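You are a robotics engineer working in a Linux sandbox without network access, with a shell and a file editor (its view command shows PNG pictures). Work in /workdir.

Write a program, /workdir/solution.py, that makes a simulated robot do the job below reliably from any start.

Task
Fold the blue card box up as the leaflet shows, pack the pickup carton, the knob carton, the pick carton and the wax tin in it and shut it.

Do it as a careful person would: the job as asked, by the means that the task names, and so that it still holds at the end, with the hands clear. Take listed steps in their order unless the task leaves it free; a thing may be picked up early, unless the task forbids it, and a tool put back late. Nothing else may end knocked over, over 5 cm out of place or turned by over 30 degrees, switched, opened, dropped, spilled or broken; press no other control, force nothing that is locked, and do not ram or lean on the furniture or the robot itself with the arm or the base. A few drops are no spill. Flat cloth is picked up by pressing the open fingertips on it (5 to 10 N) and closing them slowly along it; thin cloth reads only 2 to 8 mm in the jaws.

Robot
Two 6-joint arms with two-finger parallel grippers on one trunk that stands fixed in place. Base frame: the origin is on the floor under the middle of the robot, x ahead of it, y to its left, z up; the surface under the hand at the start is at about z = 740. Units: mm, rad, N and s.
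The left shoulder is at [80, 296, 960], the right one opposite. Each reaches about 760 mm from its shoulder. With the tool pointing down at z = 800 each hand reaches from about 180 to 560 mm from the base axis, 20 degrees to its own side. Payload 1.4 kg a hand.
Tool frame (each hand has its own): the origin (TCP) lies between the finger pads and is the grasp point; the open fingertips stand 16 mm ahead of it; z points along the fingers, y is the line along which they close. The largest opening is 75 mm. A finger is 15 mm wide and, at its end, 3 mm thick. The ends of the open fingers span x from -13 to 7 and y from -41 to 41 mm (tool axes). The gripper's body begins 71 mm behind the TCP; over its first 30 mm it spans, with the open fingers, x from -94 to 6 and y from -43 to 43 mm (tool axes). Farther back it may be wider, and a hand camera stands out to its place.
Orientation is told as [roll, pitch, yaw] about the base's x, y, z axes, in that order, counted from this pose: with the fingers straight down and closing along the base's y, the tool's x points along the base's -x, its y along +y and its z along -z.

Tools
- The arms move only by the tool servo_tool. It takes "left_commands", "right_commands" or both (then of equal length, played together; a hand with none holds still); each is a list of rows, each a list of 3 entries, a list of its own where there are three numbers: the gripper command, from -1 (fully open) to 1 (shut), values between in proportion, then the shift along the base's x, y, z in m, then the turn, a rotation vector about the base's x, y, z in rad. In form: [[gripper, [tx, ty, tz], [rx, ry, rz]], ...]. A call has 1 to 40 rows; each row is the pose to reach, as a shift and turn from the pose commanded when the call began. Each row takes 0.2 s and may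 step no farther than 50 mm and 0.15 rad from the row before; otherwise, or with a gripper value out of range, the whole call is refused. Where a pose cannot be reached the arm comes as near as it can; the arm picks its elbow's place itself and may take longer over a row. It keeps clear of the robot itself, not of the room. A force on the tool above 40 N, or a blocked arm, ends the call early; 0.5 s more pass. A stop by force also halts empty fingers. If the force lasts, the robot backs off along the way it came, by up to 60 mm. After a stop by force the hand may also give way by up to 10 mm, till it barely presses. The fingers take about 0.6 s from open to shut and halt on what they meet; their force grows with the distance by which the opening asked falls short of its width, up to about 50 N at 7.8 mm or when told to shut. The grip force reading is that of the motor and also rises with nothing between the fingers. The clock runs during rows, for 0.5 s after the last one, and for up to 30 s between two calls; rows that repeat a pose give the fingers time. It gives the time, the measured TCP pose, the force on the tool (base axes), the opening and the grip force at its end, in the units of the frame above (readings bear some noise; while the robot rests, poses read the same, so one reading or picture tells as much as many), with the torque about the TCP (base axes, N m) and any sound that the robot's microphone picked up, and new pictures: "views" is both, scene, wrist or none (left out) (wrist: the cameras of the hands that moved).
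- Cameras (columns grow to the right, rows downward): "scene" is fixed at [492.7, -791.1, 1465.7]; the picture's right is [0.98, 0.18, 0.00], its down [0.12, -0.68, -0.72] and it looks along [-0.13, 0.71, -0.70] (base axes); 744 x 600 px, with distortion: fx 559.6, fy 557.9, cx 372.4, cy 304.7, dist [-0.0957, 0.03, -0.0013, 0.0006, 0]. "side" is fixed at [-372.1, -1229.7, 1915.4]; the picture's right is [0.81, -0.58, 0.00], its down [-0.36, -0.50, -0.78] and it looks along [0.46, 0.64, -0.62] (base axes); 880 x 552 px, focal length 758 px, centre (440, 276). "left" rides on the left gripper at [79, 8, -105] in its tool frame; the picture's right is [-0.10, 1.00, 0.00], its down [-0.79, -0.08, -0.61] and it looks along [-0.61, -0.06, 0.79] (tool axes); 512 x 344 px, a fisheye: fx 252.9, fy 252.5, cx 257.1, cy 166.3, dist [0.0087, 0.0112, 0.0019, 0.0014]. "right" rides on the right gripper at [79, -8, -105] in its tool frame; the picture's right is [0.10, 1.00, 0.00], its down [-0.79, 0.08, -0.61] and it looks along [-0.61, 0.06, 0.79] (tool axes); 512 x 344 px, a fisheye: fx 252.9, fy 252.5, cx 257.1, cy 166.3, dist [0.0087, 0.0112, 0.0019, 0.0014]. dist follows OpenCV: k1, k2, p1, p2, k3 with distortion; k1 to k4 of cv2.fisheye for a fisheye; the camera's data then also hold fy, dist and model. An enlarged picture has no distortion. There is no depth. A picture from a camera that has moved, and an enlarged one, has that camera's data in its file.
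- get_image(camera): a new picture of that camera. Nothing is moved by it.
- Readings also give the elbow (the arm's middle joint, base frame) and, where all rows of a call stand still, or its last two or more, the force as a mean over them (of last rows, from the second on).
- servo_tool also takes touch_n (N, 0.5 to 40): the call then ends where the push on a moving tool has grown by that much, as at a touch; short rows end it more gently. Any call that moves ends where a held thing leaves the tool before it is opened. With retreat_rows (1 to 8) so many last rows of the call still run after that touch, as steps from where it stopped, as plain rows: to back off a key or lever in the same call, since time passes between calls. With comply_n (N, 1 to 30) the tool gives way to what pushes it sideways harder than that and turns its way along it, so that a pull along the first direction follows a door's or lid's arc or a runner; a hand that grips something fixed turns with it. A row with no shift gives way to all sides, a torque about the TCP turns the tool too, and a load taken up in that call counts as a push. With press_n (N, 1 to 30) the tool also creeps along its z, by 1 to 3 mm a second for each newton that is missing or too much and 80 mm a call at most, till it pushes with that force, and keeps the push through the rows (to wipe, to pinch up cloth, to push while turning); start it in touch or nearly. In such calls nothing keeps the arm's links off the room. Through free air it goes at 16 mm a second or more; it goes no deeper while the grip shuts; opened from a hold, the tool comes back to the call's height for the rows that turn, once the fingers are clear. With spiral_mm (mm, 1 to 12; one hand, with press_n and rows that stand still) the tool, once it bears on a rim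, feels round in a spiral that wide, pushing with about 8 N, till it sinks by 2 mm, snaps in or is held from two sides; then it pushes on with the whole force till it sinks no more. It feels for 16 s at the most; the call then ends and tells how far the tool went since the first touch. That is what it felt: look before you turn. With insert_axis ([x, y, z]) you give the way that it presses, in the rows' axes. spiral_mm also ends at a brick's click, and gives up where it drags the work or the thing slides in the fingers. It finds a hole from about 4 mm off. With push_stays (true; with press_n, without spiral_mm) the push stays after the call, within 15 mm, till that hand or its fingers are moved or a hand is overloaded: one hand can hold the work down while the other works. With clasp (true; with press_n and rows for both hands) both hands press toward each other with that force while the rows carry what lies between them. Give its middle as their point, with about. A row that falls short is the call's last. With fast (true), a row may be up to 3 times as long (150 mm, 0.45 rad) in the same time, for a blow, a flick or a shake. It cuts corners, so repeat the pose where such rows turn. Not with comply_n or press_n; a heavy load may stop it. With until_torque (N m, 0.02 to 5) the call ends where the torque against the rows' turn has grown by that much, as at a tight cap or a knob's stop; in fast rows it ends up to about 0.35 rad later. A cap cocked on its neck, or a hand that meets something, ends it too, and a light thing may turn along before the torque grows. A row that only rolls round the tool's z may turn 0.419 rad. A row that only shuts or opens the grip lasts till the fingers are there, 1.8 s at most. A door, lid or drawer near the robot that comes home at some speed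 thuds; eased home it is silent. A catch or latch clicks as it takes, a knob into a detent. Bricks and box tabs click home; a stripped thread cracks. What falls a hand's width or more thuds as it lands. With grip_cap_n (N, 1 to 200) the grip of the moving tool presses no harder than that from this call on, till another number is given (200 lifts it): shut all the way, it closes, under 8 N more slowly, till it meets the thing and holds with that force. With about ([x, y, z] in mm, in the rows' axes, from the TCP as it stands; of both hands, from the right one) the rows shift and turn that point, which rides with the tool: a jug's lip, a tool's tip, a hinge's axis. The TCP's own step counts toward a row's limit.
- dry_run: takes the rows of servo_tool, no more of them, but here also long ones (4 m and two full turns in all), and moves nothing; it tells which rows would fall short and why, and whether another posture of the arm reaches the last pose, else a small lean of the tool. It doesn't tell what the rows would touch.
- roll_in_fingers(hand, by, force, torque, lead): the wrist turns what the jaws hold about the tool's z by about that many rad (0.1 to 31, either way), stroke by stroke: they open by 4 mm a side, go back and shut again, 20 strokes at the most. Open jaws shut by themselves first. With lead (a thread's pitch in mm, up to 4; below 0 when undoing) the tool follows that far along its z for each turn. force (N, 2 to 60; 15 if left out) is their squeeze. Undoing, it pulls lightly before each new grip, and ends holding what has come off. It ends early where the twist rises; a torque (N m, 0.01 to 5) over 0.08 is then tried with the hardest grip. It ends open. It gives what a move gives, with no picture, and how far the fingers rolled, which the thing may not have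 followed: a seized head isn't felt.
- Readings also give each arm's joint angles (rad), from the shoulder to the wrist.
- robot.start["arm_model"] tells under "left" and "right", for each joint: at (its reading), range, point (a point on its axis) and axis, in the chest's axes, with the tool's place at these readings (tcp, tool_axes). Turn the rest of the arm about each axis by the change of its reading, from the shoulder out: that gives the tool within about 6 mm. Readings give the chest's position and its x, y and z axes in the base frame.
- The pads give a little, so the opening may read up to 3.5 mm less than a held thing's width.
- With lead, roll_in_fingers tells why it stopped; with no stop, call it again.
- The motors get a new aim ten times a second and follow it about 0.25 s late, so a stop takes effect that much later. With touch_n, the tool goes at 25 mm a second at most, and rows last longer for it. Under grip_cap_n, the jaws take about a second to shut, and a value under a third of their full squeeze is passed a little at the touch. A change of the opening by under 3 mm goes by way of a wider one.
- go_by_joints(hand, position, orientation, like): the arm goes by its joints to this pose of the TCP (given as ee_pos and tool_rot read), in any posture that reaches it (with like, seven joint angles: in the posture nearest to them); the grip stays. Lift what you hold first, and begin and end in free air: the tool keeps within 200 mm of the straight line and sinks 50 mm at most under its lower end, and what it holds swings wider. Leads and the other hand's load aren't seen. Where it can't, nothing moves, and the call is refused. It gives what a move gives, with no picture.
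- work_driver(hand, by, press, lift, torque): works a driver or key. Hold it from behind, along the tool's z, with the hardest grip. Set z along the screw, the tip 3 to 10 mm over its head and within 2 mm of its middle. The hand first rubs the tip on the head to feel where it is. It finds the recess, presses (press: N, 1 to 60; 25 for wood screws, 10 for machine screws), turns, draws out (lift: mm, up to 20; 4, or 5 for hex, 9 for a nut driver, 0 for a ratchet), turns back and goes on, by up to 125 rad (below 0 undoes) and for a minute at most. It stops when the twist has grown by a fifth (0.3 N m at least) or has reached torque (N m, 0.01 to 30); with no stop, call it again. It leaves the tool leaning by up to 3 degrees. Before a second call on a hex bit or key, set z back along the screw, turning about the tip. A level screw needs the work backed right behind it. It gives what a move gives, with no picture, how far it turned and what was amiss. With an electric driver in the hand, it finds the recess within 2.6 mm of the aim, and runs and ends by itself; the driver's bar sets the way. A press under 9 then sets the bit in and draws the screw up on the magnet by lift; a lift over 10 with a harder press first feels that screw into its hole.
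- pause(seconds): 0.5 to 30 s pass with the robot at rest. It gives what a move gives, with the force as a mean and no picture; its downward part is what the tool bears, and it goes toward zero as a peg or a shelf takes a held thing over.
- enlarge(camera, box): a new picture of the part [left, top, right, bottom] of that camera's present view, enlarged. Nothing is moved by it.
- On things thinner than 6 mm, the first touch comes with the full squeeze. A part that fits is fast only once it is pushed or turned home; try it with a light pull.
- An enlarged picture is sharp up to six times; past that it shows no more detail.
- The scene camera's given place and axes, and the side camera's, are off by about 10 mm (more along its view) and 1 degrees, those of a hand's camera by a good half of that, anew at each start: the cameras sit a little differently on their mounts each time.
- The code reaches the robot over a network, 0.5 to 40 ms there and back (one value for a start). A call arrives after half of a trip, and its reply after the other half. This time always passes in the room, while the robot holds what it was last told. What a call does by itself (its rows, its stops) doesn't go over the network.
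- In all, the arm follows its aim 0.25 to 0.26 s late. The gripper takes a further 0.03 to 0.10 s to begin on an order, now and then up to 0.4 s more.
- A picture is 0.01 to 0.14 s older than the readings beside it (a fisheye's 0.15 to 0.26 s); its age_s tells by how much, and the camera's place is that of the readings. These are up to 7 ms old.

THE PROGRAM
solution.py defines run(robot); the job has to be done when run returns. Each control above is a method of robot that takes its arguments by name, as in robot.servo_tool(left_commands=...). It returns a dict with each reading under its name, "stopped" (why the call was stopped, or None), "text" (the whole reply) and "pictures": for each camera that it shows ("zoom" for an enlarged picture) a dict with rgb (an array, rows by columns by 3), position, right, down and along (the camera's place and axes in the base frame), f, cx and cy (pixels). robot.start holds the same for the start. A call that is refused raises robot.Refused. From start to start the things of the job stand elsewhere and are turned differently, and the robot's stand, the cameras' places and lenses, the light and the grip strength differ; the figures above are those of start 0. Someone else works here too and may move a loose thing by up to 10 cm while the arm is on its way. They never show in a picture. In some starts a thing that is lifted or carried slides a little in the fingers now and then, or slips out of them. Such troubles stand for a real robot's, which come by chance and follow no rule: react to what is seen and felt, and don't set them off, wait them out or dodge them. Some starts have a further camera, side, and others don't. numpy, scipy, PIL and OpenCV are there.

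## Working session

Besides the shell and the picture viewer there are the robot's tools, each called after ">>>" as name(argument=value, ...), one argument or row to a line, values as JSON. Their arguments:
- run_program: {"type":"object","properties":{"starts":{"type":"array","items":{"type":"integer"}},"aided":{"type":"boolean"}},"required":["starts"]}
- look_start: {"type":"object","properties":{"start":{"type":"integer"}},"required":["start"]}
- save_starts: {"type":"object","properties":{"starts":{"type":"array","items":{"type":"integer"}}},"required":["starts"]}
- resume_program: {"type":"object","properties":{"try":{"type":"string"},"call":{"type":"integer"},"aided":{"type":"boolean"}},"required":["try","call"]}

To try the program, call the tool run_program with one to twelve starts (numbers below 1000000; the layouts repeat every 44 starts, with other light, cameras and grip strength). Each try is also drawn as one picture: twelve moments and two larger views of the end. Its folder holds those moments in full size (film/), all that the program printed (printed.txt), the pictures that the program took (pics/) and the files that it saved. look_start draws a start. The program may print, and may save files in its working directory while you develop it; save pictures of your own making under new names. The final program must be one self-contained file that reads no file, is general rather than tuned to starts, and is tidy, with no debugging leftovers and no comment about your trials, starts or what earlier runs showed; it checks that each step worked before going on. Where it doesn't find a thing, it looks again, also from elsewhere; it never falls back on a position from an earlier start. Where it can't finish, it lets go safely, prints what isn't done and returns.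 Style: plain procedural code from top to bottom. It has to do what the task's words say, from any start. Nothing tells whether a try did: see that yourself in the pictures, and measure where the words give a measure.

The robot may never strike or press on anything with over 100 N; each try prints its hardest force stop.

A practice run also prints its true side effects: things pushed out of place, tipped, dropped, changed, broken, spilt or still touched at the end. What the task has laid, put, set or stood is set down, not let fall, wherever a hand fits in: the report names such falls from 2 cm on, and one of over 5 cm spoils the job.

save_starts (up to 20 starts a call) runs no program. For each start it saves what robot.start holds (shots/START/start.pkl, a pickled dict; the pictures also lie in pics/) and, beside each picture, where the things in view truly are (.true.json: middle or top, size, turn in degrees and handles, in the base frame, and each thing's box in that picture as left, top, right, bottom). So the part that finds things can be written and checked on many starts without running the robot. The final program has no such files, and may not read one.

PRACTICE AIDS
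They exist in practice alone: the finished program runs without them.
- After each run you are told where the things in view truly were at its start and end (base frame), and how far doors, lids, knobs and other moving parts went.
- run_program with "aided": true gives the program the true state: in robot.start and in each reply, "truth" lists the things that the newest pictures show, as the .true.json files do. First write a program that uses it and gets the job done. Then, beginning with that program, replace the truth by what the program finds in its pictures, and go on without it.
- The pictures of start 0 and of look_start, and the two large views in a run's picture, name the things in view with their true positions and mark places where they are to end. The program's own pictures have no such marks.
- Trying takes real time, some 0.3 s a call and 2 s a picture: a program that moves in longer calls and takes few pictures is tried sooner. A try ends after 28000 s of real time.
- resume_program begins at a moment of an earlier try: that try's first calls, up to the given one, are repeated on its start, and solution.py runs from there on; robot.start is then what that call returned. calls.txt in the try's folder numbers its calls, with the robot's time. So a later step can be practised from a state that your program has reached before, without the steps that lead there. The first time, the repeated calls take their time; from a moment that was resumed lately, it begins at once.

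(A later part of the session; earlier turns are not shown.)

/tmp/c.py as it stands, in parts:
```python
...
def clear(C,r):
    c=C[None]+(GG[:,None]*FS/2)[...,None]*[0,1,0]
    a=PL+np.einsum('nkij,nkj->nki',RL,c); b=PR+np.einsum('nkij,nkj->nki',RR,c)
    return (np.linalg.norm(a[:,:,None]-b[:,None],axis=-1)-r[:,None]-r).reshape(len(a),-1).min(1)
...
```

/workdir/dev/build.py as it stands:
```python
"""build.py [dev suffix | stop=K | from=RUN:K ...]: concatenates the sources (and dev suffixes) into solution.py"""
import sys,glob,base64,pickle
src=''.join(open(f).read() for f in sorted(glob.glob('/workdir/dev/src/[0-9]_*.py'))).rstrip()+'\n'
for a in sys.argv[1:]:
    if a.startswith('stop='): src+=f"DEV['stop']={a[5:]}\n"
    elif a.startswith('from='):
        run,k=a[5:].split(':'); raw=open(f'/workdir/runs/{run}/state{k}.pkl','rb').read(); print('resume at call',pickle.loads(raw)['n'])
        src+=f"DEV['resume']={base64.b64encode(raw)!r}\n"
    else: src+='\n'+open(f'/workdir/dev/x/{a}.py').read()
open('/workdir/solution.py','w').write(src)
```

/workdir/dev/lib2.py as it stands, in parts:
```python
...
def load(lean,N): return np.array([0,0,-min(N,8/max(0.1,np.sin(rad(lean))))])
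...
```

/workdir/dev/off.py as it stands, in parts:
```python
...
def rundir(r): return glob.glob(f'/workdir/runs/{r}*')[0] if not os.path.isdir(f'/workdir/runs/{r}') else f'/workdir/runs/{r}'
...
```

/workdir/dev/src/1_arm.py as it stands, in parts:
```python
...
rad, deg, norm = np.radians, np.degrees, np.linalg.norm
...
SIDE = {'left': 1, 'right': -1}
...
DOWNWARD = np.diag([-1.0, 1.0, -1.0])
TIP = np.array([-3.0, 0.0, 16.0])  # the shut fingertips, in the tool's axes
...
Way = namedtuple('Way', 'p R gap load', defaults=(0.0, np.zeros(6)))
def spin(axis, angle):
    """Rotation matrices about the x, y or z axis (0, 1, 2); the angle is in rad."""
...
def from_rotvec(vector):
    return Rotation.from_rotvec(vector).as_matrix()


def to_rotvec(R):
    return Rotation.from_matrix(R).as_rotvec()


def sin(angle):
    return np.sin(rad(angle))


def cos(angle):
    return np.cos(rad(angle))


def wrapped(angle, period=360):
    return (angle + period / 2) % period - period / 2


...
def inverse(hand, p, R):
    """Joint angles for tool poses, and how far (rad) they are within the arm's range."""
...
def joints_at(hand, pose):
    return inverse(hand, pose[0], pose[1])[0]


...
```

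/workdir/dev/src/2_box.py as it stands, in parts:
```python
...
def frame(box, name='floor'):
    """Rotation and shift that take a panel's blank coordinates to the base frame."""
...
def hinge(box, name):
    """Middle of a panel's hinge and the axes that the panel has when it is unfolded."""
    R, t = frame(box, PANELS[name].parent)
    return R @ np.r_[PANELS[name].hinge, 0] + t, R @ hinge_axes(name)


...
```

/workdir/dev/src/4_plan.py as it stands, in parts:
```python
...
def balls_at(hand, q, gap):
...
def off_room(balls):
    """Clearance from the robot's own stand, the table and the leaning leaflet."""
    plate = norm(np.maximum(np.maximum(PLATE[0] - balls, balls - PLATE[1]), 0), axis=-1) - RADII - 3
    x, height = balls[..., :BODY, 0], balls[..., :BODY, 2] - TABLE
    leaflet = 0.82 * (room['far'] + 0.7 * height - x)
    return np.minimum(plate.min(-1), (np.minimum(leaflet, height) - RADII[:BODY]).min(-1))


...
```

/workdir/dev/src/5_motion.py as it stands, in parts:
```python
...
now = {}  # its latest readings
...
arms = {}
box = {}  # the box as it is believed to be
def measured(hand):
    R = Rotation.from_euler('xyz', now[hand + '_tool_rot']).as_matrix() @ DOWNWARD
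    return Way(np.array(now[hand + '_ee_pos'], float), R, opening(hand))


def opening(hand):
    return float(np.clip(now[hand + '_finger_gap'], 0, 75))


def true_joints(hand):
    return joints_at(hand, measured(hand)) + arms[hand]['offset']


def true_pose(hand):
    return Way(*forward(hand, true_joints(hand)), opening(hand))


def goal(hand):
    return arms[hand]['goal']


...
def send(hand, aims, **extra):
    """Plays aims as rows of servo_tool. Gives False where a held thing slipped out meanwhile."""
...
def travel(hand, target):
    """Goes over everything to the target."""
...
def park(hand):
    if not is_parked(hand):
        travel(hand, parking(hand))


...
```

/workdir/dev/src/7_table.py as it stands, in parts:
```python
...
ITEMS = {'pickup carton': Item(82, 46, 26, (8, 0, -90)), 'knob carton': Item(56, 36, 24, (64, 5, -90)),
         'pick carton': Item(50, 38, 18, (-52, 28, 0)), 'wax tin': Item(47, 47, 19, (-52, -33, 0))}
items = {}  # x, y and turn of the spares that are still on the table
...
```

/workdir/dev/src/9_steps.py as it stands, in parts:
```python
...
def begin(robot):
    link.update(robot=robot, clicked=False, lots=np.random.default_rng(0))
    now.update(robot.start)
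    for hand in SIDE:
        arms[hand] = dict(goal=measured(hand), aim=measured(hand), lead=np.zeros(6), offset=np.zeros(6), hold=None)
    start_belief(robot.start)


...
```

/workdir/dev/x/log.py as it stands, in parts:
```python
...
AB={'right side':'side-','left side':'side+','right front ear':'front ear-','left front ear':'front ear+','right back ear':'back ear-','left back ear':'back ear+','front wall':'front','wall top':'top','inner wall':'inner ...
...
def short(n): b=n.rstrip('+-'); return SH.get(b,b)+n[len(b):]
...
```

View /tmp/m.png

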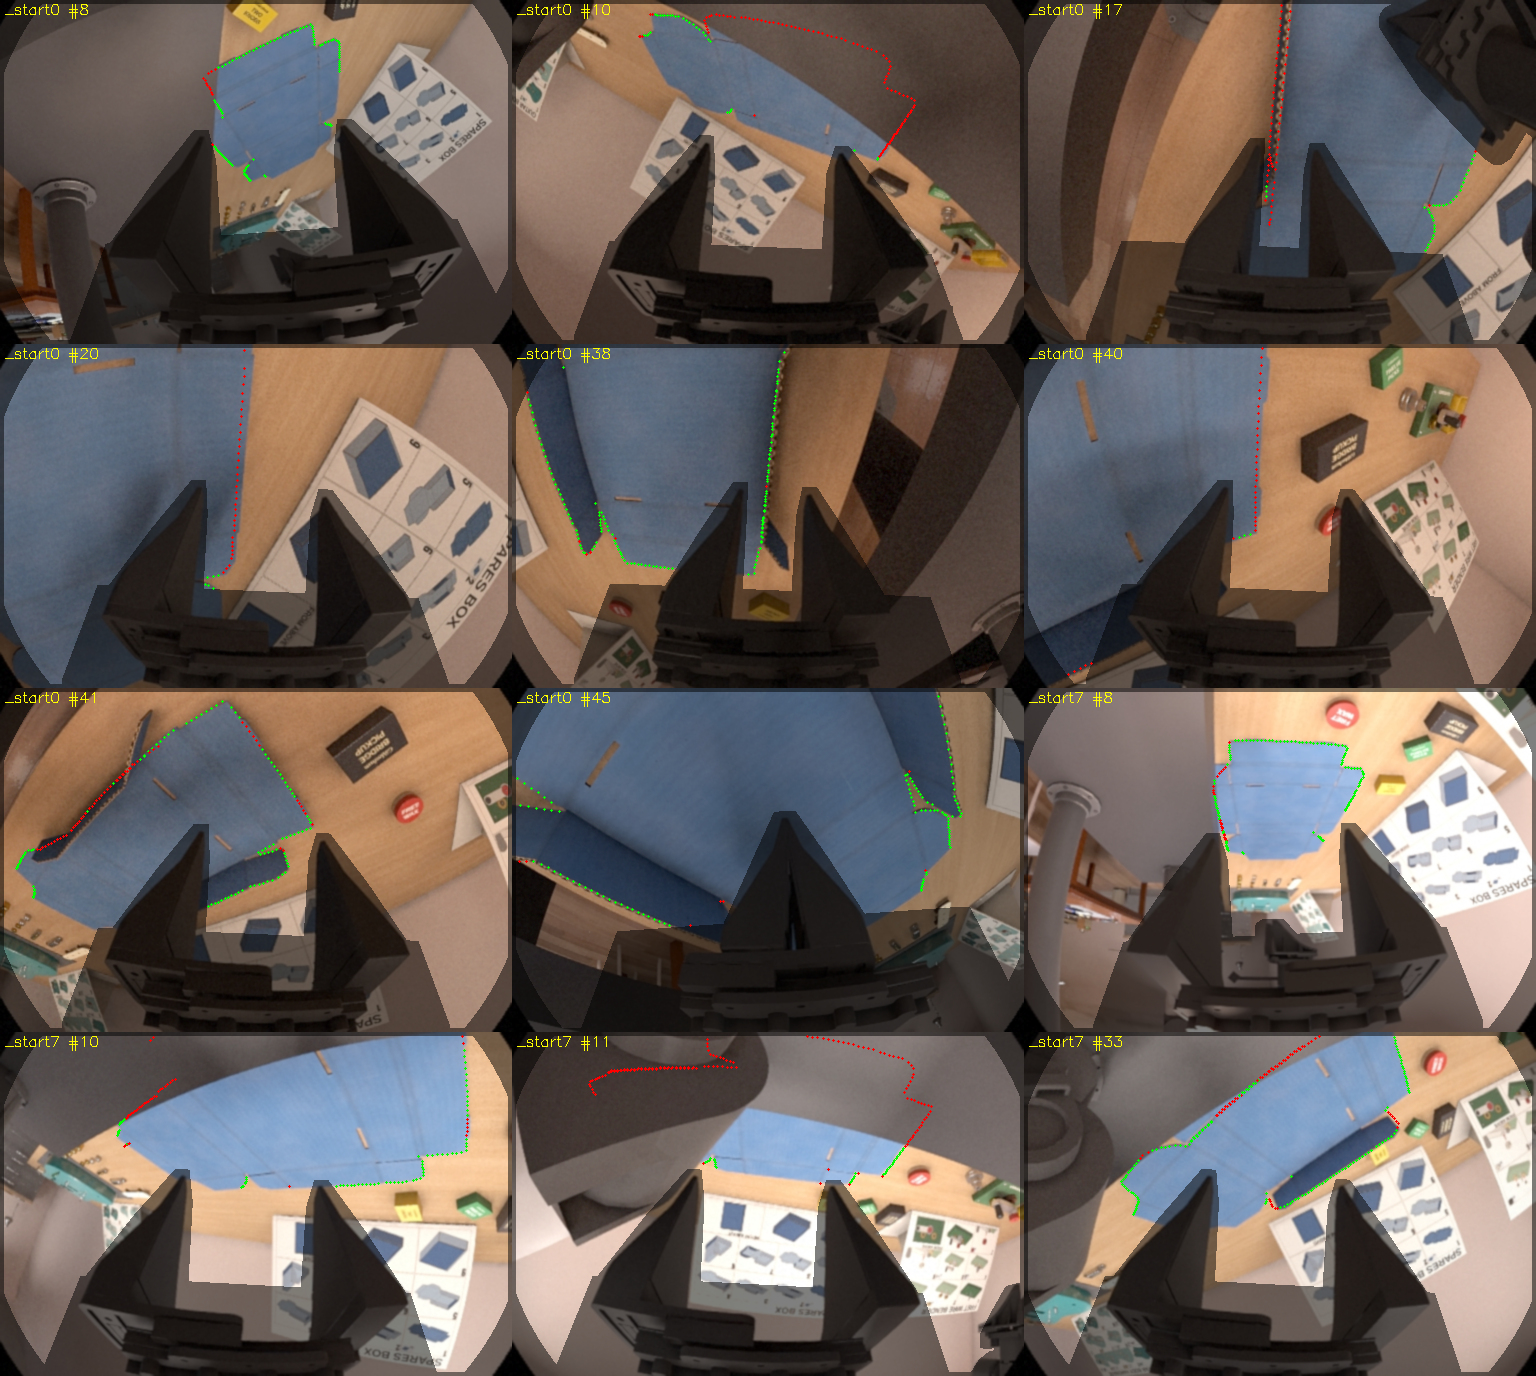

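```bash
cd /workdir/dev; cat >> off.py <<'E'
exec(open('/workdir/dev/x/log.py').read().split("def say")[0].split('TRACE=[]')[1])
def T_of(r):
    T={}
    for t in r.get('truth',[]):
        n=t['name']
        if n=='blue card box': T.update(x=t['centre'][0],y=t['centre'][1],turn=wrapped(t['yaw']+180))
        elif 'now' in t and 'blue' in n: T[AB[n[14:]]]=t['now']
        elif n in ITEMS: T[n]=np.r_[t['centre'],t['yaw']]
    return T
_TR={}
def trace(r):
    if r not in _TR: _TR[r]={t['n']:t for t in pickle.load(open(rundir(r)+'/trace.pkl','rb'))}
    return _TR[r]
def at_call(r,n):
    t=trace(r)[n]; now.clear(); now.update(t['r']); box.update(t['box'])
    for h in SIDE: arms[h]={a:Way(*b) if a in('goal','aim') else b for a,b in t['arms'][h].items()}
    return t
def calls(r,a,b,hand=None,name=None,keys=()):
    for n in range(a,b+1):
        if n not in trace(r): continue
        t=at_call(r,n); T=T_of(now); hs=[h for h in SIDE if h+'_commands' in t['k']] or ([hand] if hand else [])
        for h in hs:
            if hand and h!=hand: continue
            o,ax=hinge(box,name) if name else frame(box)[::-1]
            def loc(w): return (w.p+w.R@TIP-o)@ax
            g,m=goal(h),true_pose(h)
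            print(n,h[0],t['k'].get(h+'_commands',t['name']),'goal',loc(g),f'g{g.gap:.0f}','load',g.load[:3]@ax,'err',loc(m)-loc(g),'rot',deg(to_rotvec(m.R@g.R.T))@ax,f"gap {m.gap:.1f} ff {now[h+'_finger_force']:.1f} F",np.array(now[h+'_wrist_force'])@ax,*[f'{short(k)}={T[k]:.0f}' for k in keys if k in T],(now.get('stopped') or '')[:40])
E
python3 -c "
exec(open('off.py').read())
calls('087_start0',54,65,'right','side-',['side-','front ear-'])
print()
calls('087_start0',99,108,'left','side+',['side+','front ear+'])
print()
calls('087_start0',118,129,'right','side+',['side+','front ear+'])
print()
calls('087_start10',62,73,'right','side-',['side-'])
"
```

```text
55 r 3 goal [-45.   26.9  11. ] g68 load [0. 0. 0.] err [ 1.4 -0.7  0. ] rot [ 0.5 -0.3 -0.3] gap 67.0 ff 0.1 F [-1.7 -0.6  3.5] S-=18 FE-=0 
56 r 1 goal [-45.   26.9  11. ] g68 load [0. 0. 0.] err [ 1.   1.5 -0.8] rot [ 0.6 -0.3 -0.3] gap 67.0 ff 0.0 F [ 0.5 -1.5  0.8] S-=18 FE-=0 
57 r 1 goal [-45.   26.9  11. ] g68 load [0. 0. 0.] err [ 0.7  0.5 -1. ] rot [-0.  -0.1  0.1] gap 67.0 ff 0.0 F [-0.8 -2.7 -2.5] S-=18 FE-=0 
58 r 5 goal [-45.   17.9   7. ] g68 load [-0.  -5.   0.5] err [ 0.4 -4.   1. ] rot [-0.2 -0.3 -0.3] gap 67.6 ff 2.5 F [-0.8  7.7  2. ] S-=19 FE-=0 
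59 r 20 goal [-45.  -50.7  14.6] g30 load [  0.   -1.6 -14.3] err [-0.7  4.8  7.6] rot [ 1.9 -0.2 -0.6] gap 30.8 ff 1.5 F [-1.6  5.4 21.7] S-=145 FE-=-21 
60 r 1 goal [-45.  -50.7  14.6] g30 load [  0.   -1.6 -14.3] err [-0.2  3.9  5.1] rot [ 1.7 -0.3 -0.5] gap 30.6 ff 1.1 F [-2.8  3.7 23.8] S-=149 FE-=-33 
61 r 1 goal [-45.  -50.7  14.6] g30 load [  0.   -1.6 -14.3] err [-0.   2.3  2.2] rot [ 0.9 -0.2 -0.4] gap 30.4 ff 0.6 F [-4.6 -1.1 23.5] S-=155 FE-=-56 
62 r 1 goal [-45.  -50.7  14.6] g30 load [  0.   -1.6 -14.3] err [-0.1  2.3  2. ] rot [ 0.8 -0.2 -0.2] gap 30.4 ff 0.8 F [-4.   1.2 24. ] S-=155 FE-=-58 
63 r pause goal [-45.  -50.7  14.6] g30 load [  0.   -1.6 -14.3] err [0.1 2.3 2. ] rot [ 0.8 -0.2 -0.1] gap 30.4 ff 0.7 F [-4.8 -0.1 25.2] S-=155 FE-=-59 
64 r 14 goal [-45.   -1.7  89.4] g30 load [0. 0. 0.] err [-0.1 -2.1  2.2] rot [-0.1 -0.2 -0.2] gap 30.4 ff 0.0 F [ 0.2  0.1 -3.4] S-=91 FE-=-31 

100 l 3 goal [-45.   27.5   9.3] g68 load [0. 0. 0.] err [-0.2 -1.1  0.6] rot [ 0.1  0.1 -0.1] gap 67.8 ff 0.1 F [1.8 1.3 2.5] S+=17 FE+=0 
101 l 5 goal [-45.   18.5   5.3] g68 load [ 0.  -5.   0.5] err [ 2.1 -4.1  4. ] rot [-0.8 -0.1  0.2] gap 68.2 ff 3.0 F [3.4 6.7 0.2] S+=17 FE+=0 
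102 l 20 goal [-45.  -50.7  14.6] g30 load [  0.   -1.6 -14.3] err [-3.  20.6 -1. ] rot [4.  0.3 1.1] gap 30.1 ff 2.7 F [ 2.1  5.5 12. ] S+=137 FE+=-5 
103 l 1 goal [-45.  -50.7  14.6] g30 load [  0.   -1.6 -14.3] err [-2.9 19.6 -1. ] rot [3.9 0.4 1.2] gap 30.4 ff 4.6 F [-2.6  6.6 10.5] S+=137 FE+=-5 
104 l 1 goal [-45.  -50.7  14.6] g30 load [  0.   -1.6 -14.3] err [-2.8 19.8 -1.1] rot [3.9 0.4 1.2] gap 30.4 ff 4.3 F [-4.2  5.6 10.9] S+=137 FE+=-5 
105 l 1 goal [-45.  -50.7  14.6] g30 load [  0.   -1.6 -14.3] err [-2.8 19.7 -1. ] rot [3.8 0.6 1.1] gap 30.4 ff 3.6 F [-3.5  6.6 10. ] S+=137 FE+=-5 
106 l pause goal [-45.  -50.7  14.6] g30 load [  0.   -1.6 -14.3] err [-2.8 19.6 -1. ] rot [3.8 0.7 1.1] gap 30.4 ff 3.8 F [-3.1  6.3 11.2] S+=137 FE+=-5 
107 l 14 goal [-45.   -1.7  90.1] g30 load [0. 0. 0.] err [-4.5 -3.6 -3.4] rot [-0.8  0.9 -0.1] gap 29.5 ff 0.0 F [-0.1 -0.9 -2.5] S+=80 FE+=-1 

119 r 3 goal [ 0.   5.4 43.5] g31 load [0. 0. 0.] err [-1.3  3.3  0.4] rot [ 0.2  0.2 -0.5] gap 31.0 ff 0.1 F [0.4 3.2 2.9] S+=80 FE+=-1 
120 r 1 goal [ 0.   5.4 43.5] g31 load [0. 0. 0.] err [-1.  -0.7 -1.3] rot [-0.4  0.2  0. ] gap 31.0 ff 0.1 F [-0.7  1.9  0.4] S+=80 FE+=-1 
121 r 1 goal [ 0.   5.4 43.5] g31 load [0. 0. 0.] err [-0.2 -1.1 -4. ] rot [-0.2  0.2  0.2] gap 31.0 ff 0.1 F [1.  7.7 0.5] S+=80 FE+=-1 
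122 r 5 goal [ 0.  -3.6 39.5] g31 load [ 0.  -3.9  0. ] err [ -0.3 -16.2  -6.9] rot [-3.4 -0.1  0.6] gap 31.2 ff 0.9 F [ 1.2  6.7 -1.2] S+=99 FE+=-1 
123 r 20 goal [  0.  -52.3   9.5] g30 load [  0.   -1.  -14.9] err [ 0.1 17.8  1.6] rot [ 4.2 -0.1 -0.4] gap 30.4 ff 2.0 F [ 0.   4.2 14.2] S+=141 FE+=-14 
124 r 1 goal [  0.  -52.3   9.5] g30 load [  0.   -1.  -14.9] err [ 0.2 17.8  1.7] rot [ 3.9 -0.1 -0.4] gap 30.6 ff 2.4 F [ 0.2  2.3 13.4] S+=141 FE+=-14 
125 r 1 goal [  0.  -52.3   9.5] g30 load [  0.   -1.  -14.9] err [ 0.  17.7  1.6] rot [ 3.8 -0.1 -0.4] gap 30.4 ff 2.5 F [ 0.3  0.8 14.9] S+=141 FE+=-14 
126 r 1 goal [  0.  -52.3   9.5] g30 load [  0.   -1.  -14.9] err [ 0.6 17.7  1.5] rot [ 3.7 -0.  -0.5] gap 30.4 ff 1.9 F [-0.5  1.3 15.1] S+=141 FE+=-14 
127 r pause goal [  0.  -52.3   9.5] g30 load [  0.   -1.  -14.9] err [ 0.2 17.6  1.5] rot [ 3.7 -0.  -0.5] gap 30.4 ff 2.6 F [-1.3  2.1 14.4] S+=141 FE+=-14 
128 r 14 goal [-0.  -6.3 89. ] g30 load [0. 0. 0.] err [-0.1 -3.8  0.1] rot [-1.1  0.5  0.2] gap 30.1 ff 0.0 F [-0.2 -0.  -2.4] S+=83 FE+=-1 

63 r 3 goal [-0.  27.9  9.2] g68 load [0. 0. 0.] err [-12.4 -16.9   4.3] rot [ 3.7 -4.   1.1] gap 67.8 ff 0.0 F [-0.6  0.3  3.5] S-=10 
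64 r 1 goal [-0.  27.9  9.2] g68 load [0. 0. 0.] err [-13.3 -17.9   4.8] rot [ 3.3 -2.8  0.5] gap 67.8 ff 0.0 F [-3.3 -1.9 -2.5] S-=11 
65 r 1 goal [-0.  27.9  9.2] g68 load [0. 0. 0.] err [-13.2 -17.8   4.8] rot [ 3.3 -2.9  0.5] gap 67.8 ff 0.1 F [-2.8 -2.  -2.4] S-=11 
66 r 5 goal [ 0.  18.9  5.2] g68 load [-0.  -5.   0.5] err [-27.2 -57.   11.3] rot [-3.8 -1.3  0.6] gap 67.8 ff 0.2 F [ 0.3  2.  -1.2] S-=11 
67 r 20 goal [  0.  -50.7  14.6] g30 load [  0.   -1.6 -14.3] err [-15.6 -20.6 -10.7] rot [ 3.6 -1.9  0. ] gap 30.0 ff 0.1 F [0.8 2.4 1.9] S-=11 
68 r 1 goal [  0.  -50.7  14.6] g30 load [  0.   -1.6 -14.3] err [-17.6 -20.1 -10.5] rot [ 2.3 -0.7 -0.1] gap 30.0 ff 0.1 F [-4.1 -5.2 -3.4] S-=11 
69 r 1 goal [  0.  -50.7  14.6] g30 load [  0.   -1.6 -14.3] err [-17.6 -20.3 -10.3] rot [ 2.3 -0.7 -0.2] gap 30.0 ff 0.0 F [-0.9 -1.9 -1.5] S-=11 
70 r 1 goal [  0.  -50.7  14.6] g30 load [  0.   -1.6 -14.3] err [-17.4 -20.5 -10.3] rot [ 2.3 -0.6 -0.2] gap 30.0 ff 0.1 F [ 0.2 -0.2 -1.7] S-=11 
71 r pause goal [  0.  -50.7  14.6] g30 load [  0.   -1.6 -14.3] err [-17.3 -20.7 -10.2] rot [ 2.3 -0.6 -0.1] gap 30.0 ff 0.1 F [-0.4  0.  -1.7] S-=11 
72 r 14 goal [ 0.  -1.7 91.8] g30 load [0. 0. 0.] err [-14.8 -20.9   8.5] rot [ 2.3 -3.2  0.2] gap 30.0 ff 0.1 F [ 1.2 -0.9 -2.3] S-=11 
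```

```bash
cd /workdir/dev; python3 -c "
exec(open('off.py').read())
calls('087_start7',28,48,'right','side+',['side+'])
print()
calls('087_start7',52,68,'right','side+',['side+'])
print()
calls('087_start7',155,180,'right','side-',['side-'])
for n in (70,75,157,159,166): t=at_call('087_start7',n); print(n,[ (h,measured(h).p,deg(true_joints(h))) for h in SIDE if h+'_commands' in t['k']], now['text'][:400])
"
```

```text
28 r 23 goal [-0.  27.4 46.6] g72 load [0. 0. 0.] err [1.  1.8 1.9] rot [ 0.5  0.1 -0.3] gap 72.0 ff 0.1 F [-1.2  2.6  1.2] S+=-0 
29 r 1 goal [-0.  27.4 46.6] g72 load [0. 0. 0.] err [1.  1.5 1.6] rot [ 0.5  0.1 -0.3] gap 72.0 ff 0.1 F [-0.6  0.3  3.1] S+=-0 
30 r 2 goal [ 0.  27.4  7.6] g72 load [0. 0. 0.] err [0.1 0.4 1. ] rot [ 0.2 -0.  -0.1] gap 72.0 ff 0.1 F [-0.5  2.5  2.6] S+=-0 
31 r 7 goal [ 0.  27.4  0.1] g72 load [  0.   0. -11.] err [2.1 0.3 0.1] rot [-0.  -0.4 -0.4] gap 72.0 ff 0.1 F [-0.9  4.1 11. ] S+=0 
32 r 2 goal [ 0.  27.4 -0.8] g72 load [  0.   0. -16.] err [ 2.4 -0.1  0.5] rot [-0.  -0.4 -0.4] gap 71.9 ff 0.1 F [-0.   0.6 16.8] S+=0 
33 r 1 goal [ 0.  26.9 -0.4] g69 load [  0.   0. -16.] err [2.4 0.1 0.2] rot [-0.1 -0.4 -0.5] gap 69.6 ff 3.6 F [-0.2  1.6 15.8] S+=0 
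34 r 1 goal [-0.  26.4 -0.5] g65 load [  0.   0. -16.] err [2.3 0.3 0.3] rot [-0.1 -0.3 -0.5] gap 66.3 ff 3.4 F [-0.8  3.4 17.1] S+=0 
35 r 1 goal [-0.  25.9 -0.5] g62 load [  0.   0. -16.] err [2.1 0.1 0.2] rot [-0.1 -0.3 -0.5] gap 63.1 ff 3.9 F [ 0.5  2.3 15.3] S+=0 
36 r 1 goal [-0.  25.4 -0.6] g59 load [  0.   0. -16.] err [2.  0.2 0.4] rot [-0.1 -0.3 -0.5] gap 60.3 ff 6.0 F [ 0.2  2.2 15.8] S+=0 
37 r 1 goal [ 0.  25.9 -0.8] g55 load [  0.   0. -16.] err [2.2 1.8 0.9] rot [ 0.2 -0.2 -0.6] gap 55.7 ff 1.1 F [ 0.5  0.9 15.4] S+=1 
38 r 1 goal [-0.  27.6 -0.9] g52 load [  0.   0. -16.] err [2.9 1.3 1. ] rot [ 0.  -0.3 -0.7] gap 52.7 ff 5.5 F [ 0.7 -1.6 16.4] S+=1 
39 r 1 goal [-0.  29.3 -1.2] g48 load [  0.   0. -16.] err [2.8 0.6 1.5] rot [-0.2 -0.4 -0.7] gap 49.8 ff 5.7 F [-0.5  1.7 16. ] S+=1 
40 r 1 goal [-0.  30.8 -1.2] g45 load [  0.   0. -16.] err [ 2.6 -1.   1.4] rot [-0.5 -0.4 -0.7] gap 49.3 ff 18.4 F [-0.1 -4.1 17.5] S+=1 
41 r 13 goal [-0.  21.7 16.5] g45 load [ -0.   -2.3 -13.3] err [-0.4  6.8  4.4] rot [ 1.4  0.8 -0.6] gap 44.2 ff 0.1 F [0.3 1.5 0.5] S+=14 stopped in row 13 (right hand): the arm 
42 r 7 goal [ -0.4  28.5 113.2] g45 load [0. 0. 0.] err [  2.2 -10.5  -7.3] rot [-2.6 -0.8  0.2] gap 45.2 ff 0.1 F [ 1.2 -0.4 -4.2] S+=14 
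43 r 6 goal [  10.5 -134.8  115.3] g45 load [0. 0. 0.] err [ 2.9 -8.6 -7.1] rot [-1.9 -2.2  0.1] gap 45.2 ff 0.1 F [-1.3  2.5  0.3] 
44 r 1 goal [  10.5 -134.8  115.3] g45 load [0. 0. 0.] err [ 2.8 -8.7 -7.1] rot [-1.8 -2.2  0.2] gap 45.2 ff 0.1 F [-1.1  3.7 -0.3] 
45 r 9 goal [-0.  27.4 46.6] g72 load [0. 0. 0.] err [ 4.3 -9.8 -7.4] rot [-2.5 -0.8  0.5] gap 72.2 ff 0.0 F [-0.3 -3.2  1.6] S+=14 
46 r 1 goal [-0.  27.4 46.6] g72 load [0. 0. 0.] err [ 4.3 -9.8 -7.4] rot [-2.5 -0.9  0.5] gap 72.2 ff 0.1 F [ 0.4 -0.   2.1] S+=14 
47 r 2 goal [ 0.  27.4  7.6] g72 load [0. 0. 0.] err [  2.5 -10.7  -3.8] rot [-2.6 -0.7  0.8] gap 72.1 ff 0.0 F [ 0.2 -1.2  1.1] S+=14 stopped in row 2 (right hand): the force
48 r 6 goal [ 2.5 16.7 92. ] g72 load [0. 0. 0.] err [ 0.6 -1.8 -2. ] rot [-0.1 -0.   0. ] gap 72.2 ff 0.0 F [-0.  -1.2 -1.7] S+=15 

52 r 1 goal [ 0.  27.4 46.6] g72 load [0. 0. 0.] err [-0.3  0.2 -0.9] rot [ 0.2 -0.2  0. ] gap 72.2 ff 0.1 F [ 0.8 -1.2  1.5] S+=15 
53 r 2 goal [ 0.  27.4  7.6] g72 load [0. 0. 0.] err [ 0.2 -0.2 -0.1] rot [ 0.2 -0.2 -0.1] gap 72.2 ff 0.0 F [0.7 1.  1.5] S+=15 
54 r 7 goal [ 0.  27.4  0.1] g72 load [  0.   0. -11.] err [ 2.  -0.6  0.9] rot [ 0.1 -0.6 -0.1] gap 72.0 ff 0.1 F [-0.7 -1.9 12.5] S+=15 
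55 r 2 goal [ 0.  27.4 -0. ] g72 load [  0.   0. -16.] err [ 1.9 -1.   0.6] rot [ 0.1 -0.7  0. ] gap 72.0 ff 0.1 F [ 0.   1.  17.2] S+=15 
56 r 1 goal [ 0.  26.9  0.5] g69 load [  0.   0. -16.] err [ 1.9 -0.4  0. ] rot [ 0.2 -0.7 -0. ] gap 69.5 ff 2.5 F [-0.2  2.5 16.5] S+=15 
57 r 1 goal [-0.  26.4  0.4] g65 load [  0.   0. -16.] err [ 1.7 -0.4 -0.2] rot [ 0.2 -0.7 -0. ] gap 66.0 ff 3.1 F [-0.2  2.8 16. ] S+=15 
58 r 1 goal [ 0.  25.9  0.3] g62 load [  0.   0. -16.] err [ 1.8 -0.3 -0. ] rot [ 0.1 -0.7  0. ] gap 62.5 ff 2.6 F [ 0.9 -1.  16.1] S+=15 
59 r 1 goal [ 0.  25.4  0.3] g59 load [  0.   0. -16.] err [ 1.9 -0.4  0. ] rot [ 0.2 -0.7  0. ] gap 59.1 ff 3.7 F [ 1.3  1.8 15.6] S+=15 
60 r 1 goal [ 0.  25.9  0.2] g55 load [  0.   0. -16.] err [2.6 0.3 0.5] rot [ 0.4 -0.9 -0. ] gap 55.8 ff 3.7 F [ 0.1  2.8 15.3] S+=15 
61 r 1 goal [-0.  27.6  0. ] g52 load [  0.   0. -16.] err [ 2.4 -0.5  0.6] rot [ 0.4 -1.  -0. ] gap 52.8 ff 5.5 F [ 1.4 -2.3 16.5] S+=16 
62 r 1 goal [ 0.  29.3 -0.2] g48 load [  0.   0. -16.] err [ 2.9 -0.9  1. ] rot [ 0.2 -1.1 -0.2] gap 49.6 ff 3.9 F [ 0.9 -2.9 17. ] S+=16 
63 r 1 goal [ 0.  30.8 -0.2] g45 load [  0.   0. -16.] err [ 2.9 -2.4  0.9] rot [-0.1 -1.1 -0.1] gap 48.9 ff 22.0 F [ 0.3 -4.1 18.1] S+=16 
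64 r 13 goal [-0.  22.1 17.4] g45 load [ -0.   -2.3 -13.3] err [ 2.5 -4.8 -3.9] rot [-1.  -0.6 -0.4] gap 46.7 ff 11.1 F [ 0.2  2.9 12.9] S+=57 
65 r pause goal [-0.  22.1 17.4] g45 load [ -0.   -2.3 -13.3] err [ 2.5 -4.8 -3.9] rot [-0.9 -0.6 -0.4] gap 46.7 ff 11.0 F [ 0.7  3.4 13.7] S+=57 
66 r 5 goal [-0.  27.4 30.4] g70 load [0. 0. 0.] err [ 2.1  1.8 -0. ] rot [ 0.5 -0.3 -0.6] gap 69.1 ff 0.0 F [-0.7  3.2 -3.1] S+=28 
67 r 2 goal [ 0.  24.4 76.4] g70 load [0. 0. 0.] err [ 2.   0.8 -0.5] rot [ 0.1 -0.2 -0.4] gap 69.1 ff 0.1 F [ 0.9 -0.3 -3.7] S+=28 
68 r 1 goal [ 0.  24.4 76.4] g70 load [0. 0. 0.] err [ 1.7  0.4 -0.7] rot [-0.  -0.2 -0.4] gap 69.1 ff 0.1 F [ 0.  -0.6 -3.5] S+=28 

155 r 1 goal [  -0. -203.   95.] g36 load [0. 0. 0.] err [ 0.3  1.8 -1.3] rot [0.3 0.1 0.3] gap 36.1 ff 0.1 F [-0.4 -0.1 -3.3] S-=1 
157 r 11 goal [-35.   27.4  46.6] g72 load [0. 0. 0.] err [ -2.  -31.   39.9] rot [0.3 0.4 0. ] gap 72.1 ff 0.0 F [-1.4  3.8 -1.3] S-=1 stopped in row 10 (right hand): the arm 
158 r 1 goal [-37.   -3.6 101.5] g72 load [0. 0. 0.] err [-0.3 -2.9  1.1] rot [-0.5  0.1 -0. ] gap 72.1 ff 0.1 F [-0.7  0.6 -3.3] S-=1 
159 r 17 goal [ -8.4  81.2 200.6] g72 load [0. 0. 0.] err [ -0.8 -22.4   5.1] rot [  8.8  -4.7 -16.2] gap 72.1 ff 0.1 F [-0.7 -1.2  3.4] S-=1 
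160 r 1 goal [ -8.4  81.2 200.6] g72 load [0. 0. 0.] err [ -0.9 -22.1   4.2] rot [  8.9  -4.7 -16.3] gap 72.1 ff 0.1 F [-0.3 -2.5  1.3] S-=1 
161 r 19 goal [-35.   27.4  46.6] g72 load [0. 0. 0.] err [  2.1 -19.4   4.6] rot [  7.8  -5.3 -17.3] gap 72.1 ff 0.1 F [ 0.4 -0.9  3.1] S-=1 
162 r 1 goal [-35.   27.4  46.6] g72 load [0. 0. 0.] err [  2.1 -19.3   4.6] rot [  7.8  -5.3 -17.3] gap 72.1 ff 0.1 F [ 0.6 -1.   2.1] S-=1 
163 r 2 goal [-35.   27.4   7.6] g72 load [0. 0. 0.] err [  2.2 -18.9   5.7] rot [  7.8  -5.3 -17.2] gap 72.1 ff 0.1 F [ 0.3 -0.3  2.4] S-=1 
164 r 1 goal [-35.   27.4   7.6] g72 load [0. 0. 0.] err [  1.7 -18.1   6.2] rot [  6.7  -4.6 -15.5] gap 72.1 ff 0.1 F [-1.5 -1.5 -3.1] S-=1 
165 r 1 goal [-35.   27.4   7.6] g72 load [0. 0. 0.] err [  1.7 -18.    6.2] rot [  6.7  -4.6 -15.6] gap 72.1 ff 0.2 F [-2.3 -2.  -1.8] S-=1 
166 r 7 goal [-35.   27.4   0.1] g72 load [  0.   0. -11.] err [  2.1 -16.    9.9] rot [  6.9  -4.4 -15.5] gap 72.1 ff 0.1 F [-0.5  0.1  3. ] S-=1 
167 r 3 goal [-35.   27.4   9.1] g72 load [  0.   0. -16.] err [-1.3 -9.8  2.7] rot [  8.4  -3.1 -15.3] gap 72.1 ff 0.1 F [-0.1  0.7 -3.6] S-=1 
168 r 1 goal [-35.   26.9  11.7] g69 load [  0.   0. -16.] err [ -2.2 -12.5   2.8] rot [  8.1  -2.8 -15.4] gap 69.1 ff 0.0 F [-0.3  1.2 -2. ] S-=1 
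169 r 1 goal [-35.   26.4  11.6] g65 load [  0.   0. -16.] err [ -2.4 -14.1   3.8] rot [  8.1  -2.8 -15.4] gap 65.1 ff 0.1 F [ 0.1  1.2 -1.5] S-=1 
170 r 1 goal [-35.   25.9  11.6] g62 load [  0.   0. -16.] err [ -2.1 -10.7   4.3] rot [  8.7  -2.6 -15.4] gap 62.1 ff 0.1 F [-0.9  0.4 -1.6] S-=1 
171 r 1 goal [-35.   25.4  11.7] g59 load [  0.   0. -16.] err [-2.7 -9.5  4.4] rot [  9.1  -2.7 -15.5] gap 59.1 ff 0.0 F [ 0.3 -3.8 -2.8] S-=1 
172 r 1 goal [-35.   25.9  11.7] g55 load [  0.   0. -16.] err [-2.3 -5.4  3.6] rot [  9.7  -2.6 -15.5] gap 55.1 ff 0.0 F [ 0.8 -2.7 -2. ] S-=1 
173 r 1 goal [-35.   27.6  11.7] g52 load [  0.   0. -16.] err [-2.  -3.3  3.4] rot [ 10.2  -2.7 -15.4] gap 52.1 ff 0.0 F [ 0.9 -2.9 -0.2] S-=1 
174 r 1 goal [-35.   29.3  11.7] g48 load [  0.   0. -16.] err [-2.4 -3.9  3.1] rot [ 10.4  -2.7 -15.5] gap 48.1 ff 0.1 F [-0.5 -3.  -3. ] S-=1 
175 r 1 goal [-35.   30.9  11.8] g45 load [  0.   0. -16.] err [-2.7 -2.6  3. ] rot [ 10.6  -2.9 -15.8] gap 45.1 ff 0.1 F [ 0.7 -2.8 -3. ] S-=1 
176 r 13 goal [-35.   25.9  28.6] g45 load [ -0.   -2.3 -13.3] err [ -5.9 -88.7 -12.4] rot [ -7.9   7.7 -19.2] gap 44.9 ff 0.0 F [-1.8  4.7  5.5] S-=1 
177 r pause goal [-35.   25.9  28.6] g45 load [ -0.   -2.3 -13.3] err [ -5.8 -88.8 -12.4] rot [ -7.9   7.7 -19.2] gap 44.9 ff 0.1 F [-1.9  3.7  6.6] S-=1 
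178 r 5 goal [-35.   31.2  41.6] g70 load [0. 0. 0.] err [  8.4 -41.5  15.7] rot [  4.    5.3 -18. ] gap 69.5 ff 0.0 F [-0.3 -1.  -2.7] S-=1 
179 r 2 goal [-35.   28.2  87.6] g70 load [0. 0. 0.] err [  8.2 -41.8  15.3] rot [  3.9   5.3 -18.1] gap 69.5 ff 0.0 F [-0.2 -0.3 -2.2] S-=1 
180 r 1 goal [-35.   28.2  87.6] g70 load [0. 0. 0.] err [  8.3 -42.   15.3] rot [  3.9   5.3 -18.1] gap 69.5 ff 0.1 F [ 0.1  0.8 -0.9] S-=1 
70 [('left', array([ 232.6, -172.6,  820.3]), array([ 71.4,  53.5,  62.2,  48.9,  92.8, -18.8]))] time: 135.1
left_ee_pos: [232.6, -172.6, 820.3]
left_tool_rot: [0.129, -0.248, -1.597]
left_wrist_force: [-0.3, 0.4, 1.7]
left_ft_torque: [0.01, 0.08, 0.01]
left_finger_gap: 0.0
left_finger_force: 38.8
left_joint angles: [1.262, 0.929, 0.0, 1.107, 0.831, 1.613, -0.325]
left_elbow: [129.7, 79.2, 1118.1]
left hand out of reach, approached as far as the arm can: row 24 (row 24: the arm would meet the
75 [('left', array([ 226.6, -170.6,  764.9]), array([ 71.8,  58.2,  67.9,  39.8,  93.2, -18.6]))] time: 140.2
left_ee_pos: [226.6, -170.6, 764.9]
left_tool_rot: [0.133, -0.238, -1.601]
left_wrist_force: [2.8, -6.0, 10.0]
left_ft_torque: [0.09, 0.05, -0.05]
left_finger_gap: 0.0
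left_finger_force: 39.8
left_joint angles: [1.276, 1.002, 0.0, 1.196, 0.677, 1.621, -0.316]
left_elbow: [130.9, 67.8, 1102.0]
left hand out of reach, approached as far as the arm can: row 6 (row 6: the arm would meet the
157 [('right', array([ 238.7, -229.8,  841.1]), array([  6.7,  -8.2, 145.4,  40.7,  87.2,  84.8]))] time: 283.9
left_ee_pos: [308.6, 281.5, 1040.5]
left_tool_rot: [0.066, -0.141, -0.005]
left_wrist_force: [-0.6, 0.1, -0.2]
left_ft_torque: [-0.01, 0.02, 0.03]
left_finger_gap: 0.0
left_finger_force: 39.0
left_joint angles: [0.11, -0.016, 0.0, 1.587, 1.438, 1.651, 0.103]
left_elbow: [76.1, 298.0, 1223.9]
right_ee_pos: [238.7, -229.8, 841.1]
right_tool_rot: [0.002, 0.038, -1.321]
right_wrist_force: 
159 [('right', array([ 169.1, -220.9,  955.2]), array([ 23.2, -49.4, 139.6,  65.5,  90.6,  53.3]))] time: 288.4
left_ee_pos: [308.6, 281.6, 1040.5]
left_tool_rot: [0.066, -0.141, -0.005]
left_wrist_force: [0.3, 0.4, 0.2]
left_ft_torque: [0.0, 0.0, -0.01]
left_finger_gap: 0.0
left_finger_force: 38.8
left_joint angles: [0.11, -0.016, 0.0, 1.587, 1.438, 1.651, 0.103]
left_elbow: [76.1, 298.0, 1223.9]
right_ee_pos: [169.1, -220.9, 955.2]
right_tool_rot: [0.293, -0.257, -0.527]
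right_wrist_force: [1.
166 [('right', array([ 223.5, -228.1,  765.5]), array([  3.7,  10. , 153.8,  20.1,  83. ,  97.2]))] time: 299.9
left_ee_pos: [308.6, 281.6, 1040.5]
left_tool_rot: [0.066, -0.141, -0.005]
left_wrist_force: [-0.3, -0.7, -0.2]
left_ft_torque: [-0.02, -0.01, -0.06]
left_finger_gap: 0.0
left_finger_force: 39.3
left_joint angles: [0.108, -0.016, 0.0, 1.587, 1.438, 1.651, 0.103]
left_elbow: [76.1, 298.0, 1223.9]
right_ee_pos: [223.5, -228.1, 765.5]
right_tool_rot: [-0.122, 0.102, -1.604]
right_wrist_fo
```

```bash
cd /workdir/dev; cat > x/body.py <<'E'
import pickle
def run(robot):
    begin(robot); rng=np.random.default_rng(int(robot.start['left_ee_pos'][0]*10)); out=[]
    # resync test
    h='right'
    for k in range(3):
        travel(h,Way(np.array([300.+60*k,-200,900]),spin(2,0.4*k)@spin(1,-0.1*k)@DOWNWARD,40))
        a=arms[h]['aim']; print('err',(measured(h).p-a.p).round(1),deg(joints_at(h,measured(h))-joints_at(h,a)).round(2))
        t=a._replace(p=a.p+[0,10*k,12*k])
        r=robot.go_by_joints(hand=h,position=t.p.tolist(),orientation=Rotation.from_matrix(t.R@DOWNWARD).as_euler('xyz').tolist(),like=now[h+'_joint angles']); dt=r['time']-now['time']; now.update(r)
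        arms[h]['aim']=t; print('gbj',round(dt,1),(measured(h).p-t.p).round(1),deg(joints_at(h,measured(h))-joints_at(h,t)).round(2))
        send(h,[t,t]); print('zero',(measured(h).p-t.p).round(1),opening(h))
    for h in SIDE: park(h)
    while len(out)<350:
        h=['left','right'][rng.integers(2)]
        lean,to=rng.uniform(0,45),rng.uniform(0,360)
        R=from_rotvec(rad(lean)*np.array([cos(to),sin(to),0]))@spin(2,rng.uniform(-2.2,2.2))@DOWNWARD
        y,z=SIDE[h]*rng.uniform(-300,420),rng.choice([756,756,770,800,840,900,960,1020])
        P=np.array([[x,y,z] for x in np.arange(340,105,-6.)]); q,sl=inverse(h,P,np.tile(R,(len(P),1,1)))
        n=np.argmax(np.r_[sl,-1]<0.03)
        if n<10: continue
        c=off_room(balls_at(h,q[:n],np.full(n,40.)))
        if c[-1]>35 or c[0]<30: continue
        a=arms[h]['aim']
        rows=[[-0.07,((p-a.p)/1000).tolist(),to_rotvec(R@a.R.T).tolist()] for p in P[:n]]
        try: t=robot.dry_run(**{h+'_commands':rows})['text']
        except robot.Refused as e: t='REF '+str(e)
        out.append((h,P[:n],R,t))
    pickle.dump(out,open('dry.pkl','wb'))
E
python3 build.py body
```

```text
(no output)
```

>>> run_program(
  starts=[0],
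  aided=true,
)

```text
start 0: the program ran to its end; ended at 22 s after 361 calls; force stops 0; side effects: none; picture: runs/088_start0/film.png
truly, at the start (base frame, mm): blue card box middle [354.0, -99.0, 741.0], turned -155.0 degrees; pickup carton middle [388.0, 181.0, 753.0], turned -76.0 degrees; blue card box inside top [355.0, -100.0, 743.0], turned -155.0 degrees; knob carton middle [244.0, 146.0, 752.0], turned -35.0 degrees; pick carton middle [293.0, 256.0, 749.0], turned 123.0 degrees; wax tin middle [518.0, 220.0, 749.0], turned 92.0 degrees; blue card box right front ear middle [192.0, -56.0, 741.0], turned to -0.0 degrees (shut 90.0, open 0.0); blue card box right side middle [238.0, -153.0, 741.0], turned to -0.0 degrees (shut 90.0, open 0.0); blue card box front wall middle [308.0, -1.0, 741.0], turned to -0.0 degrees (shut 90.0, open 0.0); blue card box wall top middle [295.0, 26.0, 741.0], turned to 0.0 degrees (shut 90.0, open 0.0); new roller middle [338.0, 360.0, 758.0], turned -70.0 degrees; blue card box inner wall middle [283.0, 53.0, 741.0], turned to 0.0 degrees (shut 90.0, open 0.0); blue card box right back ear middle [284.0, -250.0, 741.0], turned to 0.0 degrees (shut 90.0, open 0.0); blue card box back wall middle [400.0, -196.0, 741.0], turned to -0.0 degrees (shut 90.0, open 0.0); crank middle [353.0, 485.0, 805.0], turned -90.0 degrees; blue card box left front ear middle [424.0, 53.0, 741.0], turned to -0.0 degrees (shut 90.0, open 0.0)
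truly, at the end (base frame, mm): blue card box middle [354.0, -99.0, 741.0], turned -155.0 degrees; pickup carton middle [388.0, 181.0, 753.0], turned -76.0 degrees; blue card box inside top [355.0, -100.0, 743.0], turned -155.0 degrees; knob carton middle [244.0, 146.0, 752.0], turned -35.0 degrees; pick carton middle [293.0, 256.0, 749.0], turned 123.0 degrees; wax tin middle [518.0, 220.0, 749.0], turned 92.0 degrees; new roller middle [338.0, 360.0, 758.0], turned -70.0 degrees; crank middle [353.0, 485.0, 805.0], turned -90.0 degrees; blue card box right lid wing middle [339.0, -343.0, 741.0], turned to 0.0 degrees (shut 90.0, open 0.0); blue card box right back ear middle [284.0, -250.0, 741.0], turned to 0.0 degrees (shut 90.0, open 0.0); red thumb nut middle [353.0, 520.0, 813.0], turned -90.0 degrees; white spacer middle [353.0, 520.0, 802.0], turned -93.0 degrees; small black nut middle [376.0, 487.0, 779.0], turned -90.0 degrees; brass guide roller middle [376.0, 487.0, 767.0], turned -90.0 degrees; blue card box lid middle [444.0, -290.0, 741.0], turned to -0.0 degrees (shut 90.0, open 0.0); rusty roller middle [353.0, 520.0, 778.0], turned -90.0 degrees
truly, parts that move: blue card box right front ear turns from 90 (shut) to 0 (open) degrees: -0 at the start, -0 to -0 on the way, -0 at the end; blue card box right side turns from 90 (shut) to 0 (open) degrees: -0 at the start, -0 to -0 on the way, -0 at the end; blue card box front wall turns from 90 (shut) to 0 (open) degrees: -0 at the start, -0 to -0 on the way, -0 at the end; blue card box wall top turns from 90 (shut) to 0 (open) degrees: 0 at the start, 0 to 0 on the way, 0 at the end; blue card box inner wall turns from 90 (shut) to 0 (open) degrees: 0 at the start, 0 to 0 on the way, 0 at the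 end; blue card box right back ear turns from 90 (shut) to 0 (open) degrees: 0 at the start, 0 to 0 on the way, 0 at the end; blue card box back wall turns from 90 (shut) to 0 (open) degrees: -0 at the start, -0 to -0 on the way, -0 at the end; blue card box left front ear turns from 90 (shut) to 0 (open) degrees: -0 at the start, -0 to -0 on the way, -0 at the end
err [-0.8 -0.5  0.6] [-0.2   0.23 -0.32  0.6  -0.26 -0.15]
gbj 0.7 [-0.5 -0.   0.4] [-0.13  0.22 -0.28  0.44 -0.28 -0.08]
zero [-0.4  0.2  0.3] 40.0
err [-3.6 -1.8  0.9] [ 0.03 -0.41  0.37  0.57  0.26  0.08]
gbj 0.7 [-0.1 -2.4 -0.3] [-0.26 -0.42  0.61 -0.44  0.15 -0.37]
zero [-0.  -2.2 -0.2] 40.0
err [-5.  -1.4  0.3] [ 0.16 -0.68  0.9   0.22  0.47  0.54]
gbj 0.8 [-0.6 -1.7  0.7] [-0.22 -0.7   0.84 -0.59 -0.06 -0.2 ]
zero [-0.7 -1.5  0.7] 40.0
```

```bash
cd /workdir/dev; python3 -c "
exec(open('off.py').read())
import re,collections
D=pickle.load(open('/workdir/runs/088_start0/dry.pkl','rb'))
for d in D[:4]: print(d[3][:600]); print()
print(collections.Counter(re.sub(r'[-\d.]+','#',d[3])[:150] for d in D).most_common(8))
"
```

```text
left hand would fall short: row 21, 22, 23, 24, 25, 26, 27, 28, 29, 30, 31, 32, 33, 34, 35, 36, 37, 38, 39, 40 (row 21: the arm would meet the robot's body; short by 9.0 mm and 0.0 rad; no clear posture reaches the last pose from here)

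every row is in reach

right hand would fall short: row 8, 9, 10, 11, 12, 13, 14, 15, 16, 17, 18, 19, 20, 21, 22, 23, 24, 25, 26, 27, 28, 29, 30, 31, 32, 33, 34, 35, 36, 37, 38, 39, 40 (row 8: the arm would meet the robot's body; short by 8.0 mm and 0.0 rad; no clear posture reaches the last pose from here)

right hand would fall short: row 28, 29, 30, 31, 32, 33, 34, 35, 36, 37, 38, 39, 40 (row 28: the arm would meet the robot's body; short by 4.0 mm and 0.0 rad; no clear posture reaches the last pose from here)

[('every row is in reach', 33), ("right hand would fall short: row #, #, #, #, #, #, #, #, #, #, #, #, #, # (row #: the arm would meet the robot's body; short by # mm and # rad; no cle", 27), ("right hand would fall short: row #, #, #, #, #, #, #, #, #, #, #, #, # (row #: the arm would meet the robot's body; short by # mm and # rad; no clear ", 22), ("right hand would fall short: row #, #, #, #, #, #, #, #, #, #, #, #, #, #, #, # (row #: the arm would meet the robot's body; short by # mm and # rad; ", 15), ("left hand would fall short: row #, #, #, #, #, #, #, #, #, #, #, #, #, #, #, # (row #: the arm would meet the robot's body; short by # mm and # rad; n", 15), ("left hand would fall short: row #, #, #, #, #, #, #, #, #, #, #, #, # (row #: the arm would meet the robot's body; short by # mm and # rad; no clear p", 11), ("left hand would fall short: row #, #, #, #, #, #, #, #, #, #, #, #, #, #, #, #, # (row #: the arm would meet the robot's body; short by # mm and # rad", 11), ("right hand would fall short: row #, #, #, #, #, #, #, #, #, #, #, # (row #: the arm would meet the robot's body; short by # mm and # rad; no clear pos", 11)]
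```

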